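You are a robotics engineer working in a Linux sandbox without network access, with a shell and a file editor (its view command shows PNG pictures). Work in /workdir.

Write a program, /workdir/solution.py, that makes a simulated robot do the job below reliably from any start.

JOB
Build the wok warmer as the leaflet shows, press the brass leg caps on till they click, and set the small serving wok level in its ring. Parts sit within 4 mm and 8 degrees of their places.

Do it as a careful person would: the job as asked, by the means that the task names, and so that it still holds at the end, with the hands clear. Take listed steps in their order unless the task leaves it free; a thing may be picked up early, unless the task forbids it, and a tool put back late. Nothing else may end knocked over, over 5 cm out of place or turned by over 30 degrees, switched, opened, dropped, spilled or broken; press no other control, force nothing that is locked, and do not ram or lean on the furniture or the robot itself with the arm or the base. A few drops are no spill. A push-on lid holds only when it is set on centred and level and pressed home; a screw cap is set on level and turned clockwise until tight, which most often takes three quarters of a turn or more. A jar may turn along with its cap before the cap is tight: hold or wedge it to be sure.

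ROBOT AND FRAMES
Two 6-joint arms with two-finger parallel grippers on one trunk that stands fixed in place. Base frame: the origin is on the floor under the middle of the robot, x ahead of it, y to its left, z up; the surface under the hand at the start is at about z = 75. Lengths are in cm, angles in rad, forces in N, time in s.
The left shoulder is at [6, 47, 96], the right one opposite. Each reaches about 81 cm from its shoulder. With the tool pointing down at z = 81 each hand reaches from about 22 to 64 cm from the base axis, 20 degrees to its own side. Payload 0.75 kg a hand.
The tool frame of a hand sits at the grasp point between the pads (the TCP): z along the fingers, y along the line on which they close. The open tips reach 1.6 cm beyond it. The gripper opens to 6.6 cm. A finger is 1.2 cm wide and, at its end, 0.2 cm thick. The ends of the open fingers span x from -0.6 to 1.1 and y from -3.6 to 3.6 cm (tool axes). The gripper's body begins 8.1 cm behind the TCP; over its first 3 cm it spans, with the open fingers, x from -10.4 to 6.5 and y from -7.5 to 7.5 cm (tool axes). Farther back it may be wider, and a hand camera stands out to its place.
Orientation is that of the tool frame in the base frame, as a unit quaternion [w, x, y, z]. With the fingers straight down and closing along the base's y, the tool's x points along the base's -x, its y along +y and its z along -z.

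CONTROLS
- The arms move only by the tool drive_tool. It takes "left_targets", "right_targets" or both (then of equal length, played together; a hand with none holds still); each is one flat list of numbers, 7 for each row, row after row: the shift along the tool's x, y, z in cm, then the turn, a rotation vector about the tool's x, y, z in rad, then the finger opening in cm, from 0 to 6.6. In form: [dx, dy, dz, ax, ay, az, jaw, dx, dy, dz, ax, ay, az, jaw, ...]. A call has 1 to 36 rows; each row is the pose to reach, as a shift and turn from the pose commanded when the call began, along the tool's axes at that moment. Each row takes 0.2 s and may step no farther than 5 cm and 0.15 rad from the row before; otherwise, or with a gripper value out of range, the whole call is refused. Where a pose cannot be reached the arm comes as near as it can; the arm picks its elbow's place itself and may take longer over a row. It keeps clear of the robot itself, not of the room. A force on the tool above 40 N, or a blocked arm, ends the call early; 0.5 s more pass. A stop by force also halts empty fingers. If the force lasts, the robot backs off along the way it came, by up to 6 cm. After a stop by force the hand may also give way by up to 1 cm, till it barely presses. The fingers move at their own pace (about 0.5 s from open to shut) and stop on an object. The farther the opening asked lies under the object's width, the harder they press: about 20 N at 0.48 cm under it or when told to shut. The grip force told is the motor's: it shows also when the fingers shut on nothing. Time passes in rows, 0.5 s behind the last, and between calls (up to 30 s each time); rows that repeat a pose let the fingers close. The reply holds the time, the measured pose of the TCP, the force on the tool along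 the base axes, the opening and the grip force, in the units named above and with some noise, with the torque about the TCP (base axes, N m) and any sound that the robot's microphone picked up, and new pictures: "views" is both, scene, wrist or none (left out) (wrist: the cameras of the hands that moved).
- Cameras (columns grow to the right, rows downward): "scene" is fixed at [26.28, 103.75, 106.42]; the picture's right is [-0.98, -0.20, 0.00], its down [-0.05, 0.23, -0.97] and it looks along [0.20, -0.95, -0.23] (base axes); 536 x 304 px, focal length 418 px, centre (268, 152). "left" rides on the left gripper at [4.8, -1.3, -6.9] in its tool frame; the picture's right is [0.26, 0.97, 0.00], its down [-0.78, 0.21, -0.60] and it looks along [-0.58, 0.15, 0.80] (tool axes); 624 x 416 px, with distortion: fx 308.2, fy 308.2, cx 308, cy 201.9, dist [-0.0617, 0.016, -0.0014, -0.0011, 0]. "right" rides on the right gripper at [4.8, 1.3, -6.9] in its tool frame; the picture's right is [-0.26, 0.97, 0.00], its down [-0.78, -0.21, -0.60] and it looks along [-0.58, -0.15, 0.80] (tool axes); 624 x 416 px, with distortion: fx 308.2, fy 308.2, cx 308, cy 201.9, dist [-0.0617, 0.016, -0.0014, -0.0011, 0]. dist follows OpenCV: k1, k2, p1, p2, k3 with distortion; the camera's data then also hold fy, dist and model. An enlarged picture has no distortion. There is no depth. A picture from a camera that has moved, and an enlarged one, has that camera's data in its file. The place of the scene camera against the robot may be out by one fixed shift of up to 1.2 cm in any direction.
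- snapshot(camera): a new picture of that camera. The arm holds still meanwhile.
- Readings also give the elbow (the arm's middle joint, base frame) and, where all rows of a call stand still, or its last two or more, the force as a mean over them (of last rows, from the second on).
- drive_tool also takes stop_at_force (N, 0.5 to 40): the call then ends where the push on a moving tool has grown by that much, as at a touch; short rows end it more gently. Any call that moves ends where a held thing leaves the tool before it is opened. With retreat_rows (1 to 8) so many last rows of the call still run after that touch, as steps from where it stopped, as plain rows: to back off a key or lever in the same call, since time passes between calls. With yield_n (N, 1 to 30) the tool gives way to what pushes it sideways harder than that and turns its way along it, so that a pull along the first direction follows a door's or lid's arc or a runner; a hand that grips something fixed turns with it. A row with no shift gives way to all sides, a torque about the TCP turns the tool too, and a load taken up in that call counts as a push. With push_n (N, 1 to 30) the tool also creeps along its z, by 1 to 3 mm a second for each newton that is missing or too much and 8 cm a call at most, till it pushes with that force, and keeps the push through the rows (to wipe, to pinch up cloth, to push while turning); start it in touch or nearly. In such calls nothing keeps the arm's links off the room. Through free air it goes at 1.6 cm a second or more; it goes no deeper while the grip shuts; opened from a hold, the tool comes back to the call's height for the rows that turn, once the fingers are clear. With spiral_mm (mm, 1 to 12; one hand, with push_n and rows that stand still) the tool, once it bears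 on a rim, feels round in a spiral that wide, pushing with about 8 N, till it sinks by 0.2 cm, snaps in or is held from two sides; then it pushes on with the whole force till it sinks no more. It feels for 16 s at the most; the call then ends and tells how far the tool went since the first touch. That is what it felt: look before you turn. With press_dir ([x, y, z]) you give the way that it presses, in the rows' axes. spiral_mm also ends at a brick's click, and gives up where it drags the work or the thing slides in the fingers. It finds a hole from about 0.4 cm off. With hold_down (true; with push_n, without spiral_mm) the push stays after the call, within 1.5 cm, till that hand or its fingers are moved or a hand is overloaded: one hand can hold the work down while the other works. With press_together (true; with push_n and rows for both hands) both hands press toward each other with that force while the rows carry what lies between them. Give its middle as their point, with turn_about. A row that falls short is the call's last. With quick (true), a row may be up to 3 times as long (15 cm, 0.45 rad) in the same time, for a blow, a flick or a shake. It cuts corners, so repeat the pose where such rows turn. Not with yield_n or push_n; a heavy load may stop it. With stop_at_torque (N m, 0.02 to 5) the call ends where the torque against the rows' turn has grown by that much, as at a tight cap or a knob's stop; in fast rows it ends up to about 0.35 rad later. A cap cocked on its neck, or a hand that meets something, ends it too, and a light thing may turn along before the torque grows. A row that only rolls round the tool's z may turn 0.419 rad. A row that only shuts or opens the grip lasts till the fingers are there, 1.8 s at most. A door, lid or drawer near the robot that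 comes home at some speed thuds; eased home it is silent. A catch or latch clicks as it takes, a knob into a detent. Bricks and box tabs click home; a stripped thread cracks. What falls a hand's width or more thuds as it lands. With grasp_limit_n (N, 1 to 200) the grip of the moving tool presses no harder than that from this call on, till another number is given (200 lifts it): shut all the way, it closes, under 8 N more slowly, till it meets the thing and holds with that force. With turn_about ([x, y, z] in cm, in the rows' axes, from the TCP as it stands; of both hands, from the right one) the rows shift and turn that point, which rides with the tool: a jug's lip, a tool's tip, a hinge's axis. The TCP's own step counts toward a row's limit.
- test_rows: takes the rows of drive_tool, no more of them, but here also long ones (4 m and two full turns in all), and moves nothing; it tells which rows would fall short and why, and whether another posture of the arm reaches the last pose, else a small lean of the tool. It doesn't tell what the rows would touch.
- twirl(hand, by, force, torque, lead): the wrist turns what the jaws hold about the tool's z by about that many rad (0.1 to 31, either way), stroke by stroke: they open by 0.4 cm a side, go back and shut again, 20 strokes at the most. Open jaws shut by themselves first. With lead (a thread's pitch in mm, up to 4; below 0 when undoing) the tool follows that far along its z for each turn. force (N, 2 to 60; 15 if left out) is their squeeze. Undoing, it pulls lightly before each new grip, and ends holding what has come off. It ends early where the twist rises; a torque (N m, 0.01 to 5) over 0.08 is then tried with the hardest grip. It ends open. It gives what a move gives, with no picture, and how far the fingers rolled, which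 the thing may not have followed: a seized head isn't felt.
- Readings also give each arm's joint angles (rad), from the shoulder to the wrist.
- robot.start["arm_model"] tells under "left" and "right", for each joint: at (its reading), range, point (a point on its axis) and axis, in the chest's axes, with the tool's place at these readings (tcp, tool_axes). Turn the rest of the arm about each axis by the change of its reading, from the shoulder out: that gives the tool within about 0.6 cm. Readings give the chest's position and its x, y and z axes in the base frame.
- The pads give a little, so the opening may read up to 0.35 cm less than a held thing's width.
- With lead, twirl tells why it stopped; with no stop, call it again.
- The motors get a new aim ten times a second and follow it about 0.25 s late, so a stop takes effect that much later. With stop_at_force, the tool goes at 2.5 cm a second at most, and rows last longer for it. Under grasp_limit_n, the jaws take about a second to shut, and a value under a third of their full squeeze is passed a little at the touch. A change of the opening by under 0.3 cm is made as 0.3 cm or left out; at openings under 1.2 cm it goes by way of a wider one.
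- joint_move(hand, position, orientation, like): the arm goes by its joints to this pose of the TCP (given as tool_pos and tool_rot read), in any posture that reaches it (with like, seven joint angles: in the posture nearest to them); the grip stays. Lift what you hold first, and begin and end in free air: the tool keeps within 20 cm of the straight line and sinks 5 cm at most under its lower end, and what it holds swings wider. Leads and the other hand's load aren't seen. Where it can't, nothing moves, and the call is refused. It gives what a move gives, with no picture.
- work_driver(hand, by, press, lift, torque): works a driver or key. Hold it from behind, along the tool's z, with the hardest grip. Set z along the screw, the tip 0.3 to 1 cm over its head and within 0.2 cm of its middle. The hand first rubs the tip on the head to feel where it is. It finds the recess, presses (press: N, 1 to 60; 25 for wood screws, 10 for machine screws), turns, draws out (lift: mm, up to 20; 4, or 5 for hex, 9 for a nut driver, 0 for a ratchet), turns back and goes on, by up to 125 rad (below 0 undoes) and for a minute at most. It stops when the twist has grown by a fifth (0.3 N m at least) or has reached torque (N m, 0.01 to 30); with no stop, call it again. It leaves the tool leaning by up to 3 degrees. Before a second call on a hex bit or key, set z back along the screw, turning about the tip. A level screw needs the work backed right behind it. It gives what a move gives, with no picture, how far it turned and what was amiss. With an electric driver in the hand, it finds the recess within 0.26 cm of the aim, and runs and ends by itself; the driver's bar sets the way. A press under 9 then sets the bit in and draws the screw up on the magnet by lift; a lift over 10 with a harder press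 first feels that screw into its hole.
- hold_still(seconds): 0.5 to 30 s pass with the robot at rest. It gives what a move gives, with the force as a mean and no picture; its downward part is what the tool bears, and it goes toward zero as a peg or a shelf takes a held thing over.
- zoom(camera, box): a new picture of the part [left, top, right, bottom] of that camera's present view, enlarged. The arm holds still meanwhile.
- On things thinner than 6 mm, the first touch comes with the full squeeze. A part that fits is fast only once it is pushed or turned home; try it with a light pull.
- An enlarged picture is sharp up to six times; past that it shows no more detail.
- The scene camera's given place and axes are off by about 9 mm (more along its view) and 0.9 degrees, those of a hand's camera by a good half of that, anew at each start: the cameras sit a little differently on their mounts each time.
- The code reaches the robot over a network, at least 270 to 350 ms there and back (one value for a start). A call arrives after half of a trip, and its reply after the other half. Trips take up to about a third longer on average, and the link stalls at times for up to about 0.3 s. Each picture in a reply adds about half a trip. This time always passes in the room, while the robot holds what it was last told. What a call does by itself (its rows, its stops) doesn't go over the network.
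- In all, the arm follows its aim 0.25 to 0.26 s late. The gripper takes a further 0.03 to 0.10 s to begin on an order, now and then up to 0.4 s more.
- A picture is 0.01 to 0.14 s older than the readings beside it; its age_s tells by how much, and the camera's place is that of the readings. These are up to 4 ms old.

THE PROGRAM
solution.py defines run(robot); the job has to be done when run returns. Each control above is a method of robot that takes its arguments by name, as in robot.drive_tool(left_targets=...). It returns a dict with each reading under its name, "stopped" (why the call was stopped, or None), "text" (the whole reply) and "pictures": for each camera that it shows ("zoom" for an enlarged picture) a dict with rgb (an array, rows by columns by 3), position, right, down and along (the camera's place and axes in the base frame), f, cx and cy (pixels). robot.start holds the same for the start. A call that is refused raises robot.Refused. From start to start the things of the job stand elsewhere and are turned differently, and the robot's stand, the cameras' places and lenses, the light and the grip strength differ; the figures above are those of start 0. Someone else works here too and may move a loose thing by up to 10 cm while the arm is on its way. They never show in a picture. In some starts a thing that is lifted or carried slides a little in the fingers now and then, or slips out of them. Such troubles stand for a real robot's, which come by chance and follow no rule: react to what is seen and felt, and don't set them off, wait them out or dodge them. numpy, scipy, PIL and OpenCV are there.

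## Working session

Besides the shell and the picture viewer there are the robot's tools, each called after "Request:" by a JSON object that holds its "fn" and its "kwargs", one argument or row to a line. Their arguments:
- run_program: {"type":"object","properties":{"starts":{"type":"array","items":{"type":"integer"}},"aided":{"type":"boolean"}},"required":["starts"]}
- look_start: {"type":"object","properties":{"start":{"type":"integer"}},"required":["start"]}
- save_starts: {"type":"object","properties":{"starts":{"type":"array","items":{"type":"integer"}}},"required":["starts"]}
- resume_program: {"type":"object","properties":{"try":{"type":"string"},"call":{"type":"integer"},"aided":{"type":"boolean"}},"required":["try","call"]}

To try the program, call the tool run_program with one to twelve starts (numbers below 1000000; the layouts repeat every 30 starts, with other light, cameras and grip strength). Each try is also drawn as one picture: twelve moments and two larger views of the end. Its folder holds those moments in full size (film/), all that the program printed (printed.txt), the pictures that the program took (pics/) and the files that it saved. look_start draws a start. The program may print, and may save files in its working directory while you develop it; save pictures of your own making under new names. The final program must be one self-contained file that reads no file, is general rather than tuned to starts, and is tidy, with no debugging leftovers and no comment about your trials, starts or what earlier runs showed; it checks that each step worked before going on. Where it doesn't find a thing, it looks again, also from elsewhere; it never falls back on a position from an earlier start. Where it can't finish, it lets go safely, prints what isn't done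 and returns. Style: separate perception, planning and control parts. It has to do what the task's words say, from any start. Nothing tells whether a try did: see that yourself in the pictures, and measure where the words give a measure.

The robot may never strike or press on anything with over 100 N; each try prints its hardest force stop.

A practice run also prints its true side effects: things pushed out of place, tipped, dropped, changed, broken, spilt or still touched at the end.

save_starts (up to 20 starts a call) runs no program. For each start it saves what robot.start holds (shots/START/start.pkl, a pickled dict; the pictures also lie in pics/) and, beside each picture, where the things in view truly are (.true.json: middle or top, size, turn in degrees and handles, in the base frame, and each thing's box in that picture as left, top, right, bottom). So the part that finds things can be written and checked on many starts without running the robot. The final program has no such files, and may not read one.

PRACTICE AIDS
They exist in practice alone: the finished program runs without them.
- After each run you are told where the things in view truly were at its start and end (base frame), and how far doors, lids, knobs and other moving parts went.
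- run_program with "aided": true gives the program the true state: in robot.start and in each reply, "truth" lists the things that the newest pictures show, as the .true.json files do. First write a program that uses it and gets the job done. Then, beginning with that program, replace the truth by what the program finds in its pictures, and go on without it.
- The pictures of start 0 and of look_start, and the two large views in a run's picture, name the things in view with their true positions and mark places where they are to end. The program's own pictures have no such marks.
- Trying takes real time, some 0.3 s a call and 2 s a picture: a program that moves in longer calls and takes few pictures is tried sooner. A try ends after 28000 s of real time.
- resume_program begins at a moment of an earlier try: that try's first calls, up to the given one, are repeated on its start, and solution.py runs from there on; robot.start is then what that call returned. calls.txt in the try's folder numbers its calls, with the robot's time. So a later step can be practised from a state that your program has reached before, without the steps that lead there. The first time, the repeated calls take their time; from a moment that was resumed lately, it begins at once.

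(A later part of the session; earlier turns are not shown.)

```bash
cd /workdir; wc -l src/*.py dev/*.py; cat src/00_header.py src/10_geometry.py src/20_kinematics.py src/30_solids.py
```

```text
    10 src/00_header.py
   150 src/10_geometry.py
   115 src/20_kinematics.py
   123 src/30_solids.py
   237 src/40_shapes.py
   178 src/50_vision.py
    37 src/52_search.py
   148 src/55_calibration.py
   172 src/60_control.py
   208 src/70_world.py
    99 src/72_grips.py
   183 src/74_planner.py
   187 src/75_scout.py
   117 src/76_inspector.py
   211 src/80_worker.py
   107 src/90_job.py
    22 dev/a2.py
    33 dev/a3.py
    16 dev/a4.py
    17 dev/a5.py
     8 dev/a6.py
     6 dev/a7.py
     9 dev/a8.py
     9 dev/a9.py
    11 dev/c1.py
     1 dev/cal19.py
    26 dev/cap1.py
    23 dev/cap2.py
    29 dev/carve.py
    93 dev/ctl1.py
    26 dev/data.py
    30 dev/e1.py
    32 dev/e2.py
    40 dev/e3.py
    53 dev/e4.py
    31 dev/e5.py
    63 dev/e6.py
     9 dev/ed.py
    33 dev/exp_base.py
    12 dev/g1.py
    67 dev/g2.py
    36 dev/g3.py
     8 dev/gv.py
    18 dev/h1.py
     8 dev/hdr.py
    19 dev/kin0.py
    12 dev/layouts.py
    75 dev/lib.py
     5 dev/mk.py
    15 dev/pl1.py
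    26 dev/pl2.py
    21 dev/plot.py
    23 dev/q1.py
    21 dev/q2.py
    10 dev/q3.py
    49 dev/q4.py
    15 dev/q5.py
    23 dev/reach.py
    13 dev/rect8.py
    14 dev/s1.py
     8 dev/sheet.py
    23 dev/sv.py
    14 dev/sw1.py
     6 dev/sw2.py
     9 dev/sw3.py
    19 dev/t1.py
    38 dev/t2.py
    61 dev/t3.py
    51 dev/tail.py
    12 dev/tr.py
    39 dev/tune.py
    17 dev/tune2.py
    15 dev/tune3.py
     3 dev/v1.py
     8 dev/v2.py
     8 dev/v3.py
     9 dev/v4.py
     7 dev/v5.py
     9 dev/v6.py
    12 dev/v7.py
    56 dev/vis0.py
  3816 total
"""Builds the wok warmer as its leaflet shows, presses the leg caps on and sets the wok in its ring."""

from dataclasses import dataclass
from functools import cached_property
from itertools import islice

import cv2
import numpy as np
from scipy.spatial import ConvexHull, cKDTree
from scipy.spatial.transform import Rotation
# ----------------------------------------------------------------------------
# Geometry: poses are 4 x 4 matrices, lengths in cm, angles in rad
# ----------------------------------------------------------------------------

UP = np.array([0.0, 0.0, 1.0])


def unit(v):
    v = np.asarray(v, float)
    return v / (np.linalg.norm(v, axis=-1, keepdims=True) + 1e-12)


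def wrap(angle, period=2 * np.pi):
    return (angle + period / 2) % period - period / 2


def heading(angle):
    return np.array([np.cos(angle), np.sin(angle), 0.0])


def azimuth(v):
    return np.arctan2(v[1], v[0])


def angle_between(a, b):
    return np.arccos(np.clip(unit(a) @ unit(b), -1, 1))


def pose(position=(0, 0, 0), rotation=None):
    T = np.eye(4)
    T[:3, 3] = position
    if rotation is not None:
        T[:3, :3] = rotation
    return T


def shift(x=0.0, y=0.0, z=0.0):
    return pose((x, y, z))


def turn(vector):
    return pose(rotation=cv2.Rodrigues(np.asarray(vector, float))[0])


def turn_x(a):
    c, s = np.cos(a), np.sin(a)
    return np.array([[1, 0, 0, 0], [0, c, -s, 0], [0, s, c, 0], [0, 0, 0, 1.0]])


def turn_y(a):
    c, s = np.cos(a), np.sin(a)
    return np.array([[c, 0, s, 0], [0, 1, 0, 0], [-s, 0, c, 0], [0, 0, 0, 1.0]])


def turn_z(a):
    c, s = np.cos(a), np.sin(a)
    return np.array([[c, -s, 0, 0], [s, c, 0, 0], [0, 0, 1, 0], [0, 0, 0, 1.0]])


def rotation_vector(T):
    return Rotation.from_matrix(T[:3, :3]).as_rotvec()


def inverse(T):
    return pose(-T[:3, :3].T @ T[:3, 3], T[:3, :3].T)


def apply(T, points):
    """The points moved by a pose, or by each of an array of poses."""
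    return np.asarray(points) @ np.swapaxes(T[..., :3, :3], -1, -2) + (T[:3, 3] if T.ndim == 2 else T[..., None, :3, 3])


def twisted(T, twist):
    """T shifted by twist[:3] and turned about its own origin by twist[3:], in base axes."""
    return pose(T[:3, 3] + twist[:3], turn(twist[3:])[:3, :3] @ T[:3, :3])


def difference(T, origin):
    """The twist that takes `origin` to T."""
    return np.r_[T[:3, 3] - origin[:3, 3], rotation_vector(T @ inverse(origin))]


def level_distance(a, b):
    return np.linalg.norm(np.asarray(a)[..., :2] - np.asarray(b)[..., :2], axis=-1)


def turns_about_z(count):
    return np.array([turn_z(2 * np.pi * k / count) for k in range(count)])


def raised(T, height):
    return shift(z=height) @ T


def frame(position, z_axis, x_hint=(1.0, 0.0, 0.0)):
    """The pose with this z axis whose x axis lies nearest to the hint."""
    z = unit(z_axis)
    y = np.cross(z, x_hint)
    y = unit(y if np.linalg.norm(y) > 1e-6 else np.cross(z, (0.0, 1.0, 0.0)))
    return pose(position, np.stack([np.cross(y, z), y, z], 1))


def tilt_of(T):
    return angle_between(T[:3, 2], UP)


def yaw_of(T):
    return azimuth(T[:3, 0])


def tool_pose(position, facing, pitch=0.0):
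    """A hand that points down, its camera looking toward `facing`, its tips swung ahead by `pitch`."""
    return pose(position) @ turn_z(facing) @ turn_y(np.pi - pitch)


def transfer(origin, point):
    """The matrix that restates a twist about `origin` as one about `point`."""
    A = np.eye(6)
    A[:3, 3:] = np.cross(np.eye(3), np.asarray(point) - origin).T
    return A


def freedom(shifts, turns, axes=np.eye(4), pivot=None, origin=None):
    """Six twists of one standard deviation each, along and about `axes`; the turns go about `pivot`."""
    A = np.kron(np.eye(2), axes[:3, :3]) * np.r_[np.broadcast_to(shifts, 3), np.broadcast_to(turns, 3)]
    return A if pivot is None else transfer(pivot, origin) @ A


def circle(radius, count, centre=(0.0, 0.0, 0.0)):
    """Points of a level circle, with their tangents and outward normals."""
    angles = (np.arange(count) + 0.5) * 2 * np.pi / count
    outward = np.stack([np.cos(angles), np.sin(angles), 0 * angles], 1)
    return centre + radius * outward, np.cross(UP, outward), outward


def segment(a, b, count):
    """Points of a straight line, with their tangents."""
    a, b = np.asarray(a, float), np.asarray(b, float)
    return a + (b - a) * ((np.arange(count) + 0.5) / count)[:, None], np.tile(unit(b - a), (count, 1))


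def grid(*axes):
    return np.stack(np.meshgrid(*axes, indexing="ij"), -1).reshape(-1, len(axes)).astype(float)


def straight(A, B, step=1.5):
    """Poses from A (left out) to B along a line."""
    twist = difference(B, A)
    count = int(np.ceil(max(np.linalg.norm(twist[:3]) / step, np.linalg.norm(twist[3:]) / 0.08, 1e-6)))
    return np.array([twisted(A, twist * (k + 1) / count) for k in range(count)])
# ----------------------------------------------------------------------------
# Kinematics of one arm, and its calibration
# ----------------------------------------------------------------------------

class Kinematics:
    """Nominal chain of an arm plus the errors found by calibration.

    `errors` holds six joint offsets, a twist of the camera on the hand and a
    twist of the whole arm about the middle of the work area.
    """

    UPPER, ELBOW_OFFSET, FOREARM, HAND = 30.0, 5.955, 30.0, 19.97
    WORK_CENTRE = np.array([42.0, 0.0, 78.0])
    ERROR_SPREAD = np.array([0.02, 0.015, 0.015, 0.05, 0.04, 0.04,
                             0.4, 0.4, 0.4, 0.012, 0.012, 0.012,
                             0.6, 0.6, 0.6, 0.006, 0.006, 0.006])

    def __init__(self, side, start):
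        model = start["arm_model"][side]
        self.sign = 1 if side == "right" else -1
        self.shoulder = np.array(model["point"][1]) + np.round(start["chest position"])
        self.low, self.high = np.delete(np.array(model["range"]), 2, 0).T
        self.side = side
        self.given_mount = inverse(given_tool_pose(start, side)) @ given_camera_pose(start["pictures"][side])
        self.set_errors(np.zeros(18))

    def set_errors(self, errors):
        self.errors = np.array(errors, float)
        self.offsets = self.errors[:6]
        self.mount = twisted(self.given_mount, self.errors[6:12])
        centre = pose(self.WORK_CENTRE)
        self.placing = twisted(centre, self.errors[12:]) @ inverse(centre)

    def links(self, q):
        """The nominal frames behind each of the six joints."""
        s = self.sign
        waist = pose(self.shoulder) @ turn_z(s * q[0])
        upper = waist @ turn_y(q[1])
        fore = upper @ shift(self.ELBOW_OFFSET, 0, self.UPPER) @ turn_y(q[2])
        rolled = fore @ shift(z=self.FOREARM) @ turn_z(s * q[3])
        bent = rolled @ turn_y(q[4])
        return waist, upper, fore, rolled, bent, bent @ turn_z(s * q[5])

    def forward(self, q):
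        return self.links(q)[-1] @ shift(z=self.HAND)

    def jacobian(self, q, point):
        """Motion of a point of the hand and turn of the hand for each joint (6 x 6)."""
        links = self.links(q)
        axes = np.array([T[:3, 1] if k in (1, 2, 4) else self.sign * T[:3, 2] for k, T in enumerate(links)])
        origins = np.array([T[:3, 3] for T in links])
        return np.vstack([np.cross(axes, point - origins).T, axes.T])

    def backward(self, T):
        """Nominal joint angles (elbow up) for tool poses T (..., 4, 4); NaN beyond full stretch."""
        R = T[..., :3, :3]
        wrist = T[..., :3, 3] - self.HAND * R[..., 2] - self.shoulder
        x, y, z = wrist[..., 0], wrist[..., 1], wrist[..., 2]
        upper, crank = np.hypot(self.UPPER, self.ELBOW_OFFSET), np.arctan2(self.ELBOW_OFFSET, self.UPPER)
        cosine = (x * x + y * y + z * z - upper ** 2 - self.FOREARM ** 2) / (2 * upper * self.FOREARM)
        bend = np.arccos(np.where(np.abs(cosine) < 1, cosine, np.nan))
        waist = np.arctan2(y, x)
        lean = (np.arctan2(np.hypot(x, y), z) - crank
                - np.arctan2(self.FOREARM * np.sin(bend), upper + self.FOREARM * np.cos(bend)))
        cw, sw, cf, sf = np.cos(waist), np.sin(waist), np.cos(lean + bend + crank), np.sin(lean + bend + crank)
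        forearm_axes = np.stack([np.stack([cw * cf, sw * cf, -sf], -1), np.stack([-sw, cw, 0 * cw], -1),
                                 np.stack([cw * sf, sw * sf, cf], -1)], -2)
        M = forearm_axes @ R
        return np.stack([self.sign * waist, lean, bend + crank,
                         self.sign * np.arctan2(M[..., 1, 2], M[..., 0, 2]),
                         np.arccos(np.clip(M[..., 2, 2], -1, 1)),
                         self.sign * np.arctan2(M[..., 2, 1], -M[..., 2, 0])], -1)

    def tool(self, q):
        """Where the hand truly is at these joint readings."""
        return self.placing @ self.forward(q + self.offsets)

    def camera(self, q):
        return self.tool(q) @ self.mount

    def joints(self, T):
        """The joint readings at which the hand truly is at T."""
        return self.backward(inverse(self.placing) @ T) - self.offsets

    def joints_of_reply(self, reply):
        """Joint readings, sharpened with the finer reading of the tool's pose."""
        q = np.delete(reply[self.side + "_joint angles"], 2)
        T = self.forward(q)
        weights = np.repeat([1 / 0.01, 1 / 0.0006], 3)
        A = np.vstack([self.jacobian(q, T[:3, 3]) * weights[:, None], np.eye(6) / 0.0007])
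        b = np.r_[difference(given_tool_pose(reply, self.side), T) * weights, np.zeros(6)]
        return q + np.linalg.lstsq(A, b, rcond=None)[0]

    def error_jacobian(self, q, point):
        """Motion of a point that rides with the camera, and its turn, for each of the errors (6 x 18)."""
        tool_axes = np.kron(np.eye(2), self.tool(q)[:3, :3])
        return np.hstack([self.jacobian(q + self.offsets, apply(inverse(self.placing), point)),
                          transfer(self.camera(q)[:3, 3], point) @ tool_axes, transfer(self.WORK_CENTRE, point)])

    def slack(self, T):
        """How far (rad) the poses T are from a joint's end or a singular posture; below 0 is out of reach."""
        q = self.joints(T)
        margins = np.concatenate([q - self.low, self.high - q, q[..., 2:3] - 0.3, q[..., 4:5] - 0.25,
                                  2.2 - np.abs(q[..., 3:4]), 1.45 - np.abs(q[..., :1]), 2.5 - q[..., 2:3]], -1)
        return np.nan_to_num(margins.min(-1), nan=-1.0)


def given_camera_pose(picture):
    u, _, v = np.linalg.svd(np.array([picture["right"], picture["down"], picture["along"]], float).T)
    return pose(picture["position"], u @ v)


def given_tool_pose(reply, side):
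    w, x, y, z = reply[side + "_tool_rot"]
    return pose(reply[side + "_tool_pos"], Rotation.from_quat([x, y, z, w]).as_matrix())
# ----------------------------------------------------------------------------
# Solids: what can be touched, and what hides other things from a camera
# ----------------------------------------------------------------------------

class Hull:
    """The convex solid round some corners."""

    def __init__(self, corners):
        self.corners = np.asarray(corners, float)
        bevels = unit([d for d in grid(*[(-1, 0, 1)] * 3) if 0 < np.abs(d).sum() < 3])
        normals = np.unique(np.vstack([ConvexHull(self.corners).equations[:, :3], bevels]).round(3) + 0.0, axis=0)
        self.normals, self.limits = normals, (self.corners @ normals.T).max(0)

    def distance(self, points):
        return (points @ self.normals.T - self.limits).max(-1)

    def hides(self, eye, points, margin=0.0):
        at_eye = self.normals @ eye - self.limits - margin
        at_points = points @ self.normals.T - self.limits - margin
        crossing = at_eye / (at_eye - at_points + 1e-12)
        enters = np.where(at_eye > 0, np.where(at_points < 0, crossing, 2.0), 0.0).max(-1)
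        leaves = np.where((at_eye <= 0) & (at_points > 0), crossing, 1.0).min(-1)
        return enters < leaves

    def surface(self, spacing):
        low, high = self.corners.min(0), self.corners.max(0)
        points = grid(*[np.linspace(a, b, int((b - a) / spacing) + 2) for a, b in zip(low, high)])
        return points[np.abs(self.distance(points)) < 0.01]


def box(x, y, z):
    return Hull(grid(x, y, z))


class Lathe:
    """A solid turned about z from a closed profile of (radius, height), listed anticlockwise."""

    def __init__(self, *profile):
        self.starts = np.array(profile, float)
        self.steps = np.roll(self.starts, -1, 0) - self.starts
        self.normals = unit(self.steps[:, ::-1] * (1, -1))

    def hides(self, eye, points, margin=0.0):
        rays = unit(eye - points)
        (r, z), (dr, dz) = self.starts.T, self.steps.T
        reach, slope = dz * r + dr * (points[:, 2:] - z), dr * rays[:, 2:]
        a = dz ** 2 * (rays[:, :2] ** 2).sum(1, keepdims=True) - slope ** 2
        b = dz ** 2 * (points[:, :2] * rays[:, :2]).sum(1, keepdims=True) - reach * slope
        c = dz ** 2 * (points[:, :2] ** 2).sum(1, keepdims=True) - reach ** 2
        root = np.sqrt(np.maximum(b * b - a * c, 0))
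        t = np.stack([-b - root, -b + root]) / np.where(np.abs(a) < 1e-12, 1e-12, a)
        hits = points[:, None] + t[..., None] * rays[:, None]
        offsets = np.stack([np.hypot(hits[..., 0], hits[..., 1]), hits[..., 2]], -1) - self.starts
        along = (offsets * self.steps).sum(-1) / (self.steps ** 2).sum(-1)
        on_face = (np.abs((offsets * self.normals).sum(-1)) < 1e-3) & (along >= 0) & (along <= 1)
        return (on_face & (t > 0.04) & (t < np.linalg.norm(eye - points, axis=1)[:, None])).any((0, 2))

    def surface(self, spacing):
        rings = [start + step * k for start, step in zip(self.starts, self.steps)
                 for k in np.linspace(0, 1, int(np.linalg.norm(step) / spacing) + 1, endpoint=False)]
        return np.vstack([circle(r, int(2 * np.pi * r / spacing) + 4, (0, 0, z))[0] for r, z in rings])

    def outline(self, eye, spacing):
        """Creases and contours as (points, tangents, outward normals, whether it is a contour)."""
        found = []
        for k, ((r, z), (dr, dz), after) in enumerate(zip(self.starts, self.steps, self.normals)):
            before = self.normals[k - 1]
            if r > 0:
                points, tangents, outward = circle(r, max(int(2 * np.pi * r / spacing), 14), (0, 0, z))
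                first, second = (n[0] * outward + n[1] * UP for n in (before, after))
                front = [((eye - points) * n).sum(1) > 0 for n in (first, second)]
                convex = before[0] * after[1] - before[1] * after[0] > 0
                contour = (front[0] != front[1]) & convex
                keep = contour | (front[0] & front[1] & (before @ after < 0.85))
                found.append([a[keep] for a in (points, tangents, unit(first + second), contour)])
            lever = after[0] * np.hypot(eye[0], eye[1])
            height = after @ (r, z - eye[2])
            if abs(height) < abs(lever) and r + dr / 2 > 0 and after[0] > 0:
                count = int(np.hypot(dr, dz) / spacing) + 1
                for side in (-1, 1):
                    outward = heading(azimuth(eye) + side * np.arccos(height / lever))
                    ends = r * outward + z * UP, (r + dr) * outward + (z + dz) * UP
                    found.append([*segment(*ends, count), np.tile(after[0] * outward + after[1] * UP, (count, 1)),
                                  np.ones(count, bool)])
        points, tangents, normals, contour = (np.concatenate(a) for a in zip(*found))
        seen = ~self.hides(eye, points + 0.02 * normals)
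        return points[seen], tangents[seen], normals[seen], contour[seen]


class Hand:
    """The gripper's shape in its tool frame. The middle of the fingertips is not quite on the tool's axis."""

    TIP_X, TIP_Z, WIDEST = 0.35, 1.63, 6.6
    FINGER = Hull(np.vstack([grid((-0.17, 0.87), (-0.07, 0.08), (TIP_Z,)), grid((-2.9, 2.0), (0.45, 2.2), (-3.3,)),
                             grid((-3.2, 3.0), (0.6, 2.7), (-4.8,)), grid((-2.2, 2.2), (0.6, 3.0), (-7.4,))]))
    BODY = (box((-2.2, 2.2), (-7.6, 7.6), (-9.9, -7.3)), box((-2.6, 2.6), (-2.6, 2.6), (-22.0, -9.9)),
            box((-10.5, -2.0), (-3.2, 3.2), (-13.6, -9.4)))
    CAMERA = box((2.0, 6.7), (-2.6, 2.6), (-9.4, -6.9))
    MIRROR = np.diag([1.0, -1.0, 1.0, 1.0])

    @classmethod
    def fingers(cls, opening):
        return [(side @ shift(y=opening / 2), cls.FINGER) for side in (np.eye(4), cls.MIRROR)]

    @classmethod
    def solids(cls, opening):
        return cls.fingers(opening) + [(np.eye(4), hull) for hull in (*cls.BODY, cls.CAMERA)]

    @classmethod
    def corners(cls, opening):
        return np.vstack([apply(place, hull.corners) for place, hull in cls.solids(opening)])


def moved(T, solids):
    return [(T @ place, solid) for place, solid in solids]


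def hidden(solids, eye, points, margin=0.0):
    result = np.zeros(len(points), bool)
    for place, solid in solids:
        back = inverse(place)
        result |= solid.hides(apply(back, eye), apply(back, points), margin)
    return result
```

```bash
cd /workdir; cat src/40_shapes.py src/50_vision.py
```

```text
# ----------------------------------------------------------------------------
# The parts' shapes. Each has its origin in the middle of its underside, z up
# ----------------------------------------------------------------------------

# Directions in (log red, log green, log blue) in which a material differs from its surroundings.
ANY = np.zeros(3)
DARK = -np.ones(3) / 3
BRASS = np.array([0.8, 0.0, -0.8])
BLUE = np.array([-0.6, 0.0, 0.6])
GREEN = np.array([-1.0, 1.0, 0.0])
WOOD = np.array([1.0, 0.0, -1.0])


def edges(points, tangents, outward, tint):
    """Rows of 12 numbers: points of an edge, its direction, its outer side and the tint of its inner side."""
    return np.hstack([points, tangents, *(np.broadcast_to(a, points.shape) for a in (outward, tint))])


class Shape:
    """A rigid thing as cameras and hands meet it."""

    def __init__(self, name, solids, tint):
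        self.name, self.solids, self.tint = name, solids, tint
        self.cloud = np.vstack([apply(place, solid.surface(0.45)) for place, solid in solids])
        self.height = self.cloud[:, 2].max()
        self.middle = np.array([0.0, 0.0, self.height / 2])
        self.size = np.linalg.norm(self.cloud - self.middle, axis=1).max()
        self.spacing = 0.1 + self.size / 25
        self.faint = 0.1 if tint.any() else 0.04  # a contrast that only half counts as an edge of it

    def resting(self, turned):
        """The shape turned like this, lying on z = 0 with its middle over the origin."""
        middle = apply(turned, self.middle)
        return shift(-middle[0], -middle[1], -apply(turned, self.cloud)[:, 2].min()) @ turned

    def lying(self, count=12):
        return [self.resting(turn_z(2 * np.pi * k / count) @ turn_x(np.pi / 2)) for k in range(count)]

    def standing(self):
        return [np.eye(4)]

    def restings(self):
        """All ways in which it may come to rest."""
        return self.standing() + [self.resting(turn_x(np.pi))] + self.lying()


class Turned(Shape):
    def __init__(self, name, tint, *profile):
        self.body = Lathe(*profile)
        self.radius = self.body.starts[:, 0].max()
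        super().__init__(name, [(np.eye(4), self.body)], tint)

    def outline(self, eye):
        points, tangents, normals, contour = self.body.outline(eye, self.spacing)
        return edges(points, tangents, normals, contour[:, None] * self.tint)


class Cell(Turned):
    DOT = 0.86

    def outline(self, eye):
        dot = edges(*circle(self.DOT, 16, (0, 0, self.height)), -BLUE)
        return np.vstack([super().outline(eye), dot[:len(dot) * int(eye[2] > self.height)]])


class Ring(Turned):
    HOLE = 0.42

    def standing(self):
        """Flat, or on battens."""
        return [shift(z=z) @ turn_z(a) for z in (0, 1.2) for a in np.arange(4) * np.pi / 8]

    restings = standing

    def outline(self, eye):
        face = self.height if eye[2] > self.height else 0.0
        holes = [edges(*circle(self.HOLE, 14, (x, y, face)), ANY) for x, y in Base.SOCKETS]
        return np.vstack([super().outline(eye), *holes])


class Wok(Turned):
    """The handles lie along x."""

    HANDLE = np.array([[7.7, -2.2, 5.3], [10.55, -2.2, 6.0], [11.05, -1.7, 6.0],
                       [11.05, 1.7, 6.0], [10.55, 2.2, 6.0], [7.7, 2.2, 5.3]])
    WIRE = 0.23

    def standing(self):
        return [turn_z(a) for a in np.arange(10) * np.pi / 10]

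    restings = standing

    def outline(self, eye):
        found = []
        for side in (-1, 1):
            for a, b in zip(self.HANDLE[:-1] * (side, 1, 1), self.HANDLE[1:] * (side, 1, 1)):
                points, tangents = segment(a, b, int(np.linalg.norm(b - a) / 0.4))
                across = unit(np.cross(tangents, eye - points))
                found += [edges(points + s * self.WIRE * across, tangents, s * across, ANY) for s in (-1, 1)]
        wires = np.vstack(found)
        return np.vstack([super().outline(eye), wires[~self.body.hides(eye, wires[:, :3])]])


class Plate(Shape):
    """It stands in the x-z plane."""

    HALF_WIDTH, HALF_THICK, HEIGHT, CORNER, HOLE = 3.5, 0.15, 5.6, 0.35, 0.3
    HOLES = grid((-2.0, 0.0, 2.0), (2.0, 3.6))

    def __init__(self):
        body = box((-self.HALF_WIDTH, self.HALF_WIDTH), (-self.HALF_THICK, self.HALF_THICK), (0, self.HEIGHT))
        super().__init__("wind plate", [(np.eye(4), body)], GREEN)

    def restings(self):
        return self.lying(24)

    def outline(self, eye):
        near = np.array([0.0, np.copysign(self.HALF_THICK, eye[1]), 0.0])
        corners = np.array([(-1, 0, 0), (1, 0, 0), (1, 0, 1), (-1, 0, 1)]) * (self.HALF_WIDTH, 0, self.HEIGHT)
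        found = []
        for a, b in zip(corners, np.roll(corners, -1, 0)):
            points, tangents = segment(a + self.CORNER * unit(b - a), b - self.CORNER * unit(b - a), 18)
            outward = np.cross(tangents[0], (0, 1, 0))
            if outward @ (eye - a) > 0:
                found += [edges(points - near, tangents, outward - unit(near), GREEN),
                          edges(points + near, tangents, outward + unit(near), ANY)]
            else:
                found.append(edges(points + near, tangents, outward, GREEN))
        for x, z in self.HOLES:
            points, tangents, outward = (a[:, [0, 2, 1]] for a in circle(self.HOLE, 10))
            sharp = (outward @ (eye - (x, 0, z)) > 0) & (abs(unit(eye - (x, 0, z))[1]) > 0.6)
            found.append(edges(points + near + (x, 0, z), tangents, outward, -GREEN)[sharp])
        return np.vstack(found)


class Base(Shape):
    """The slots lie toward +x, +y and -x; the side toward -y is open. The outline is the same on all four sides."""

    RADIUS, FLOOR, BEVELS = 9.8, 1.0, (0.24, 0.93)
    SOCKETS = grid((-5.515, 5.515), (-5.515, 5.515))
    SOCKET = (0.705, 1.13, FLOOR, 2.2)
    SEAT = (2.98, 3.286, FLOOR, 1.59)
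    SIDES = turns_about_z(4) @ shift(5.8) @ turn_z(np.pi / 2)
    SLOTS, OPEN = SIDES[:3], 3
    SLOT_LENGTH, SLOT_MOUTH, SLOT_WIDTH, SLOT_TOP = 3.89, 0.33, 0.62, 2.06

    def __init__(self, detailed=True):
        disc = Lathe((0, 0), (self.RADIUS, 0), (self.RADIUS, self.FLOOR), (0, self.FLOOR))
        wall = box((-self.SLOT_LENGTH, self.SLOT_LENGTH), (self.SLOT_MOUTH, self.SLOT_WIDTH), (self.FLOOR, self.SLOT_TOP))
        solids = [(np.eye(4), disc), (np.eye(4), tube(*self.SEAT))]
        solids += [(shift(x, y), tube(*self.SOCKET)) for x, y in self.SOCKETS]
        solids += [(slot @ turn_z(a), wall) for slot in self.SLOTS for a in (0, np.pi)]
        super().__init__("base", solids, DARK)
        found = []
        for centre, (inner, outer, _, top), count in [((0, 0), self.SEAT, 36)] + [(c, self.SOCKET, 14) for c in self.SOCKETS]:
            found += [edges(*circle(outer, count, (*centre, top)), -DARK), edges(*circle(inner, count, (*centre, top - 0.07)), DARK)]
        for slot in self.SIDES:
            for offset, tint in ((self.SLOT_WIDTH, -DARK), (self.SLOT_MOUTH, DARK)):
                for side in (-1, 1):
                    ends = apply(slot, [(x, side * offset, self.SLOT_TOP) for x in (-3.2, 3.2)])
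                    found.append(edges(*segment(*ends, 8), side * slot[:3, 1], tint))
        self.details = np.vstack(found) if detailed else np.zeros((0, 12))

    def outline(self, eye):
        points, tangents, outward = circle(self.RADIUS, 100)
        points[:, 2] = np.where(((eye - points) * outward).sum(1) > 0, *self.BEVELS)
        return np.vstack([edges(points, tangents, outward, DARK), self.details])


class Board(Shape):
    """A wooden board with racks on it; its length lies along x."""

    THICKNESS, RACK_TOP = 0.9, 2.1

    def __init__(self, name, length, width, racks):
        self.half = np.array([length, width]) / 2
        super().__init__(name, [(np.eye(4), box((-length / 2, length / 2), (-width / 2, width / 2), (0, self.THICKNESS)))]
                         + racks, WOOD)
        on_edge = (np.abs(self.cloud[:, :2]) > self.half - 0.01).any(1)
        self.cloud = self.cloud[self.cloud[:, 2] > self.THICKNESS + np.where(on_edge, -0.01, 0.01)]
        self.solids, self.faint = racks, 0.03

    def standing(self):
        return [turn_z(a) for a in np.linspace(-0.18, 0.18, 7)]

    def outline(self, eye):
        corners = np.array([(-1, -1, 0), (1, -1, 0), (1, 1, 0), (-1, 1, 0)]) * (*self.half, 0)
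        found = []
        for a, b in zip(corners, np.roll(corners, -1, 0)):
            points, tangents = segment(a, b, 30)
            outward = np.cross(tangents[0], UP)
            found.append(edges(points + UP * self.THICKNESS * (outward @ (eye - a) < 0), tangents, outward, WOOD))
        return np.vstack(found)


class Assembly:
    """Shapes at fixed poses, as one shape for the cameras. Only the landmarks among them lend it their edges."""

    def __init__(self, members, landmarks):
        self.members, self.landmarks = members, landmarks

    def outline(self, eye):
        found = []
        for k, (place, shape) in enumerate(self.members):
            if shape in self.landmarks:
                rows = shape.outline(apply(inverse(place), eye))
                rows = edges(apply(place, rows[:, :3]), rows[:, 3:6] @ place[:3, :3].T, rows[:, 6:9] @ place[:3, :3].T, rows[:, 9:])
                others = [solid for T, other in self.members[:k] + self.members[k + 1:] for solid in moved(T, other.solids)]
                found.append(rows[~hidden(others, eye, rows[:, :3])])
        return np.vstack(found)


def rack(half_length, half_width):
    return box((-half_length, half_length), (-half_width, half_width), (Board.THICKNESS, Board.RACK_TOP))


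def tube(inner, outer, bottom, top):
    return Lathe((inner, bottom), (outer, bottom), (outer, top), (inner, top))


BASE = Base()
RIM = Base(detailed=False)
PLATE = Plate()
HOLDER = Turned("burner holder", ANY, (0, 0), (2.75, 0), (2.85, 0.1), (2.85, 2.6), (2.71, 2.6), (2.57, 2.4), (2.57, 0.3), (0, 0.3))
CELL = Cell("fuel cell", BLUE, (0, 0), (2.4, 0), (2.5, 0.1), (2.5, 3.4), (0, 3.4))
COLLAR = Turned("flame collar", BRASS, (2.72, 0), (2.9, 0), (2.9, 1.05), (2.75, 1.2), (1.0, 1.2), (1.0, 0.9), (2.57, 0.9), (2.57, 0.15))
LEG = Turned("leg", ANY, (0, 0), (0.62, 0), (0.7, 0.08), (0.7, 7.8), (0.35, 7.8), (0.35, 9.1), (0.15, 9.4), (0, 9.4))
CAP = Turned("leg cap", BRASS, (0.49, 0), (0.8, 0), (0.8, 1.08), (0.69, 1.24), (0.51, 1.33), (0, 1.35), (0, 1.1), (0.4, 1.1), (0.4, 0.15))
RING = Ring("wok ring", DARK, (5.24, 0), (8.9, 0), (8.9, 0.6), (5.24, 0.6))
WOK = Wok("wok", ANY, (0, 0), (2.85, 0), (5.38, 1.5), (6.65, 3.0), (7.65, 4.5), (8.3, 6.1), (8.03, 6.1), (7.4, 4.55),
          (6.45, 3.1), (5.18, 1.7), (2.85, 0.3), (0, 0.3))

PLATE_RACKS = [shift(5, y, Board.THICKNESS) for y in (-7, 0, 7)]
LEG_RACKS = [shift(14, y, Board.THICKNESS) for y in (-9, -3, 3, 9)]
PARTS_BOARD = Board("parts board", 35, 27, [(shift(*T[:2, 3]), rack(4.0, 0.6)) for T in PLATE_RACKS]
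                    + [(T, tube(0.78, 1.15, 0, Board.RACK_TOP - Board.THICKNESS)) for T in LEG_RACKS])
WOK_BOARD = Board("wok board", 39, 25, [(shift(-10, y), rack(8.9, 0.5)) for y in (-3.2, 3.2)])
# ----------------------------------------------------------------------------
# Vision: pictures, and fitting a shape's edges to them
# ----------------------------------------------------------------------------

class View:
    """A picture with the true pose of its camera and the solids of the hands that may be in the way."""

    def __init__(self, picture, camera, fingers, other_hand, margin):
        self.rgb = picture["rgb"]
        self.size = np.array(self.rgb.shape[1::-1])
        self.focal = picture["f"]
        self.centre = np.array([picture["cx"], picture["cy"]]) - 0.5
        self.distortion = np.array(picture.get("dist", np.zeros(5)), float)
        self.camera, self.fingers, self.other_hand, self.margin = camera, fingers, other_hand, margin
        self.blurs = {}

    def correct(self, change):
        self.camera, self.fingers = change @ self.camera, moved(change, self.fingers)

    @property
    def hands(self):
        return self.fingers + self.other_hand

    @property
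    def eye(self):
        return self.camera[:3, 3]

    def colours(self, blur=0.8):
        """Logarithms of red, green and blue."""
        if blur not in self.blurs:
            self.blurs[blur] = np.log(cv2.GaussianBlur(self.rgb.astype(np.float32), (0, 0), blur) + 20)
        return self.blurs[blur]

    def project(self, points):
        """Pixels of points; those beside or behind the camera land far outside the picture."""
        local = (points - self.eye) @ self.camera[:3, :3]
        depth = np.maximum(local[..., 2], 1e-3)
        x, y = np.clip(local[..., 0] / depth, -1.6, 1.6), np.clip(local[..., 1] / depth, -1.6, 1.6)
        k1, k2, p1, p2, _ = self.distortion
        rr = x * x + y * y
        radial = 1 + rr * (k1 + rr * k2)
        return self.centre + self.focal * np.stack([x * radial + 2 * p1 * x * y + p2 * (rr + 2 * x * x),
                                                    y * radial + p1 * (rr + 2 * y * y) + 2 * p2 * x * y], -1)

    def rays(self, pixels):
        normalised = (np.asarray(pixels, float).reshape(-1, 1, 2) - self.centre) / self.focal
        xy = cv2.undistortPoints(normalised, np.eye(3), self.distortion)[:, 0]
        return unit(np.c_[xy, np.ones(len(xy))] @ self.camera[:3, :3].T)

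    def on_level(self, pixels, height):
        rays = self.rays(pixels)
        return self.eye + rays * ((height - self.eye[2]) / np.minimum(rays[:, 2], -0.02))[:, None]

    def shows(self, points, solids=()):
        pixels = self.project(points)
        seen = ((pixels > 3) & (pixels < self.size - 4)).all(1)
        seen[seen] = ~hidden(self.hands, self.eye, points[seen], self.margin)
        seen[seen] = ~hidden(solids, self.eye, points[seen])
        return seen

    @cached_property
    def free_cells(self):
        """For cells of 4 x 4 pixels, with a border round them, whether no hand covers them."""
        width, height = self.size // 4
        far = self.eye + 45 * self.rays(grid(np.arange(height), np.arange(width))[:, ::-1] * 4 + 1.5)
        covered = hidden(self.hands, self.eye, far, self.margin).reshape(height, width).astype(np.uint8)
        return np.pad(cv2.dilate(covered, np.ones((3, 3))) == 0, 1)

    def is_free(self, pixels):
        cells = np.clip(pixels / 4 + 1, 0, self.size // 4 + 1).astype(int)
        return self.free_cells[cells[..., 1], cells[..., 0]]


def sample(image, pixels):
    """Values of an image at a two-dimensional array of pixels."""
    return cv2.remap(image, pixels.astype(np.float32), None, cv2.INTER_LINEAR, borderMode=cv2.BORDER_REPLICATE)


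class Outline:
    """The edge points of a shape at pose T that a view shows, and how they run in its picture."""

    def __init__(self, shape, T, view, solids=(), cropped=True):
        rows = shape.outline(apply(inverse(T), view.eye))
        self.offered = len(rows)
        if cropped:
            rows = rows[view.shows(apply(T, rows[:, :3]), solids)]
        self.points, self.tints = apply(T, rows[:, :3]), rows[:, 9:]
        tangents, outward = rows[:, 3:6] @ T[:3, :3].T, rows[:, 6:9] @ T[:3, :3].T
        self.pixels = view.project(self.points)
        slopes = np.stack([view.project(self.points + 0.01 * axis) - self.pixels for axis in np.eye(3)], -1) / 0.01
        self.along = unit(np.einsum("nij,nj->ni", slopes, tangents))
        self.across = self.along[:, ::-1] * (1, -1)
        self.across *= np.where(np.einsum("ni,nij,nj->n", self.across, slopes, outward) < 0, -1, 1)[:, None]
        self.gradient = np.einsum("ni,nij->nj", self.across, slopes)


def contrast_of(change, tints):
    """How strongly changes of colour (points, samples, 3) speak for edges with these inner tints."""
    plain = np.hypot(change.mean(-1), 2 * change.std(-1))
    return np.where(tints.any(1)[:, None], np.einsum("nsc,nc->ns", change, tints), plain)


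class Matches(Outline):
    """For each visible edge point of a shape, the strongest edges of a view that lie across from it."""

    STEPS = np.arange(-20, 21)
    KEPT, FAINT = 4, 0.012

    def __init__(self, shape, T, twists, spread, view, solids):
        super().__init__(shape, T, view, solids)
        self.by_twist = np.hstack([self.gradient, np.cross(self.points - T[:3, 3], self.gradient)])
        self.jacobian = self.by_twist @ twists
        self.doubt = spread * np.linalg.norm(self.jacobian, axis=1)
        self.tolerance = np.maximum(0.7, 0.02 * np.linalg.norm(self.gradient, axis=1))
        self.offsets = self.strengths = np.zeros((0, self.KEPT))
        if len(self.points):
            self.search(view)

    def search(self, view):
        step = np.clip((2.5 * self.doubt + 2 * self.tolerance) / 19, 0.5, 4.0)
        blur = 0.8 * 2 ** int(np.log2(max(np.median(step) / 0.7, 1)))
        lines = self.pixels[:, None] + (step[:, None] * self.STEPS)[..., None] * self.across[:, None]
        colours = np.mean([sample(view.colours(blur), lines + k * blur * self.along[:, None]) for k in (-3, -1.5, 0, 1.5, 3)], 0)
        contrast = contrast_of((colours[:, :-2] - colours[:, 2:]) * (blur / 1.6 / step)[:, None, None], self.tints)
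        before, middle, after = contrast[:, :-2], contrast[:, 1:-1], contrast[:, 2:]
        peaks = np.where((middle > before) & (middle >= after), np.maximum(middle, 0), 0)
        exact = self.STEPS[2:-2] + 0.5 * (before - after) / np.minimum(before - 2 * middle + after, -1e-9)
        nearness = np.exp(-0.5 * (step[:, None] * self.STEPS[2:-2] / (2 * self.doubt + 3 * self.tolerance)[:, None]) ** 2)
        best = np.argsort(-peaks * nearness, 1)[:, :self.KEPT]
        peaks = np.take_along_axis(peaks, best, 1)
        self.offsets = np.take_along_axis(np.clip(exact, -20, 20), best, 1) * step[:, None]
        self.strengths = peaks ** 2 / (peaks ** 2 + self.FAINT ** 2) * (0.7 + 0.3 * peaks / (peaks.max(1, keepdims=True) + 1e-9))


@dataclass
class Fit:
    pose: np.ndarray
    support: float  # share of the visible edges that the pictures bear out
    seen: float  # share of the edges that the best view shows
    information: np.ndarray  # about a twist of the pose
    count: int = 1  # of the visible edge points


def best_of(fits):
    return max(fits, key=lambda fit: fit.support + 0.2 * np.log(fit.count))


def fit_shape(shape, views, guess, twists, solids=()):
    """The pose near `guess` at which the shape's edges meet those of the views.

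    The columns of `twists` are the ways in which the guess may be off by one standard deviation;
    `solids` may hide the shape.
    """
    random = np.random.default_rng(0)
    count = twists.shape[1]
    state = np.zeros(count)
    for spread, tries in ((1.0, 40), (0.3, 16), (0.06, 4)):
        T = twisted(guess, twists @ state)
        moves = transfer(guess[:3, 3], T[:3, 3]) @ twists
        matches = [Matches(shape, T, moves, spread, view, solids) for view in views]
        J, doubt, tolerance, offsets, strengths, by_twist = (
            np.concatenate([getattr(m, name) for m in matches])
            for name in ("jacobian", "doubt", "tolerance", "offsets", "strengths", "by_twist"))
        if len(J) < 12:
            return Fit(guess, 0.0, 0.0, np.zeros((6, 6)))
        products = (J[:, :, None] * J[:, None]).reshape(len(J), -1)
        steps = random.normal(size=(tries, count)) * spread * (np.arange(tries) > 0)[:, None]
        for softness in (0.45, 0.35, 0.25, 0.17, 0.1, 0.05, 0.02, 0, 0, 0):
            width = np.hypot(softness * doubt, tolerance)
            closeness = strengths * np.exp(-0.5 * ((offsets - (steps @ J.T)[..., None]) / width[:, None]) ** 2)
            weights = 0.3 * closeness / (closeness.sum(-1, keepdims=True) + 0.3) / width[:, None] ** 2
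            normal = (weights.sum(-1) @ products).reshape(-1, count, count) + np.eye(count)
            steps = np.linalg.solve(normal, ((weights * offsets).sum(-1) @ J - state)[..., None])[..., 0]
        support = closeness.max(-1)
        best = np.argmax(0.3 * support.sum(1) - 0.5 * ((state + steps) ** 2).sum(1))
        state = state + steps[best]
    return Fit(twisted(guess, twists @ state), support[best].mean(), max(len(m.pixels) / m.offered for m in matches),
               by_twist.T @ (weights[best].sum(-1)[:, None] * by_twist), len(J))
```

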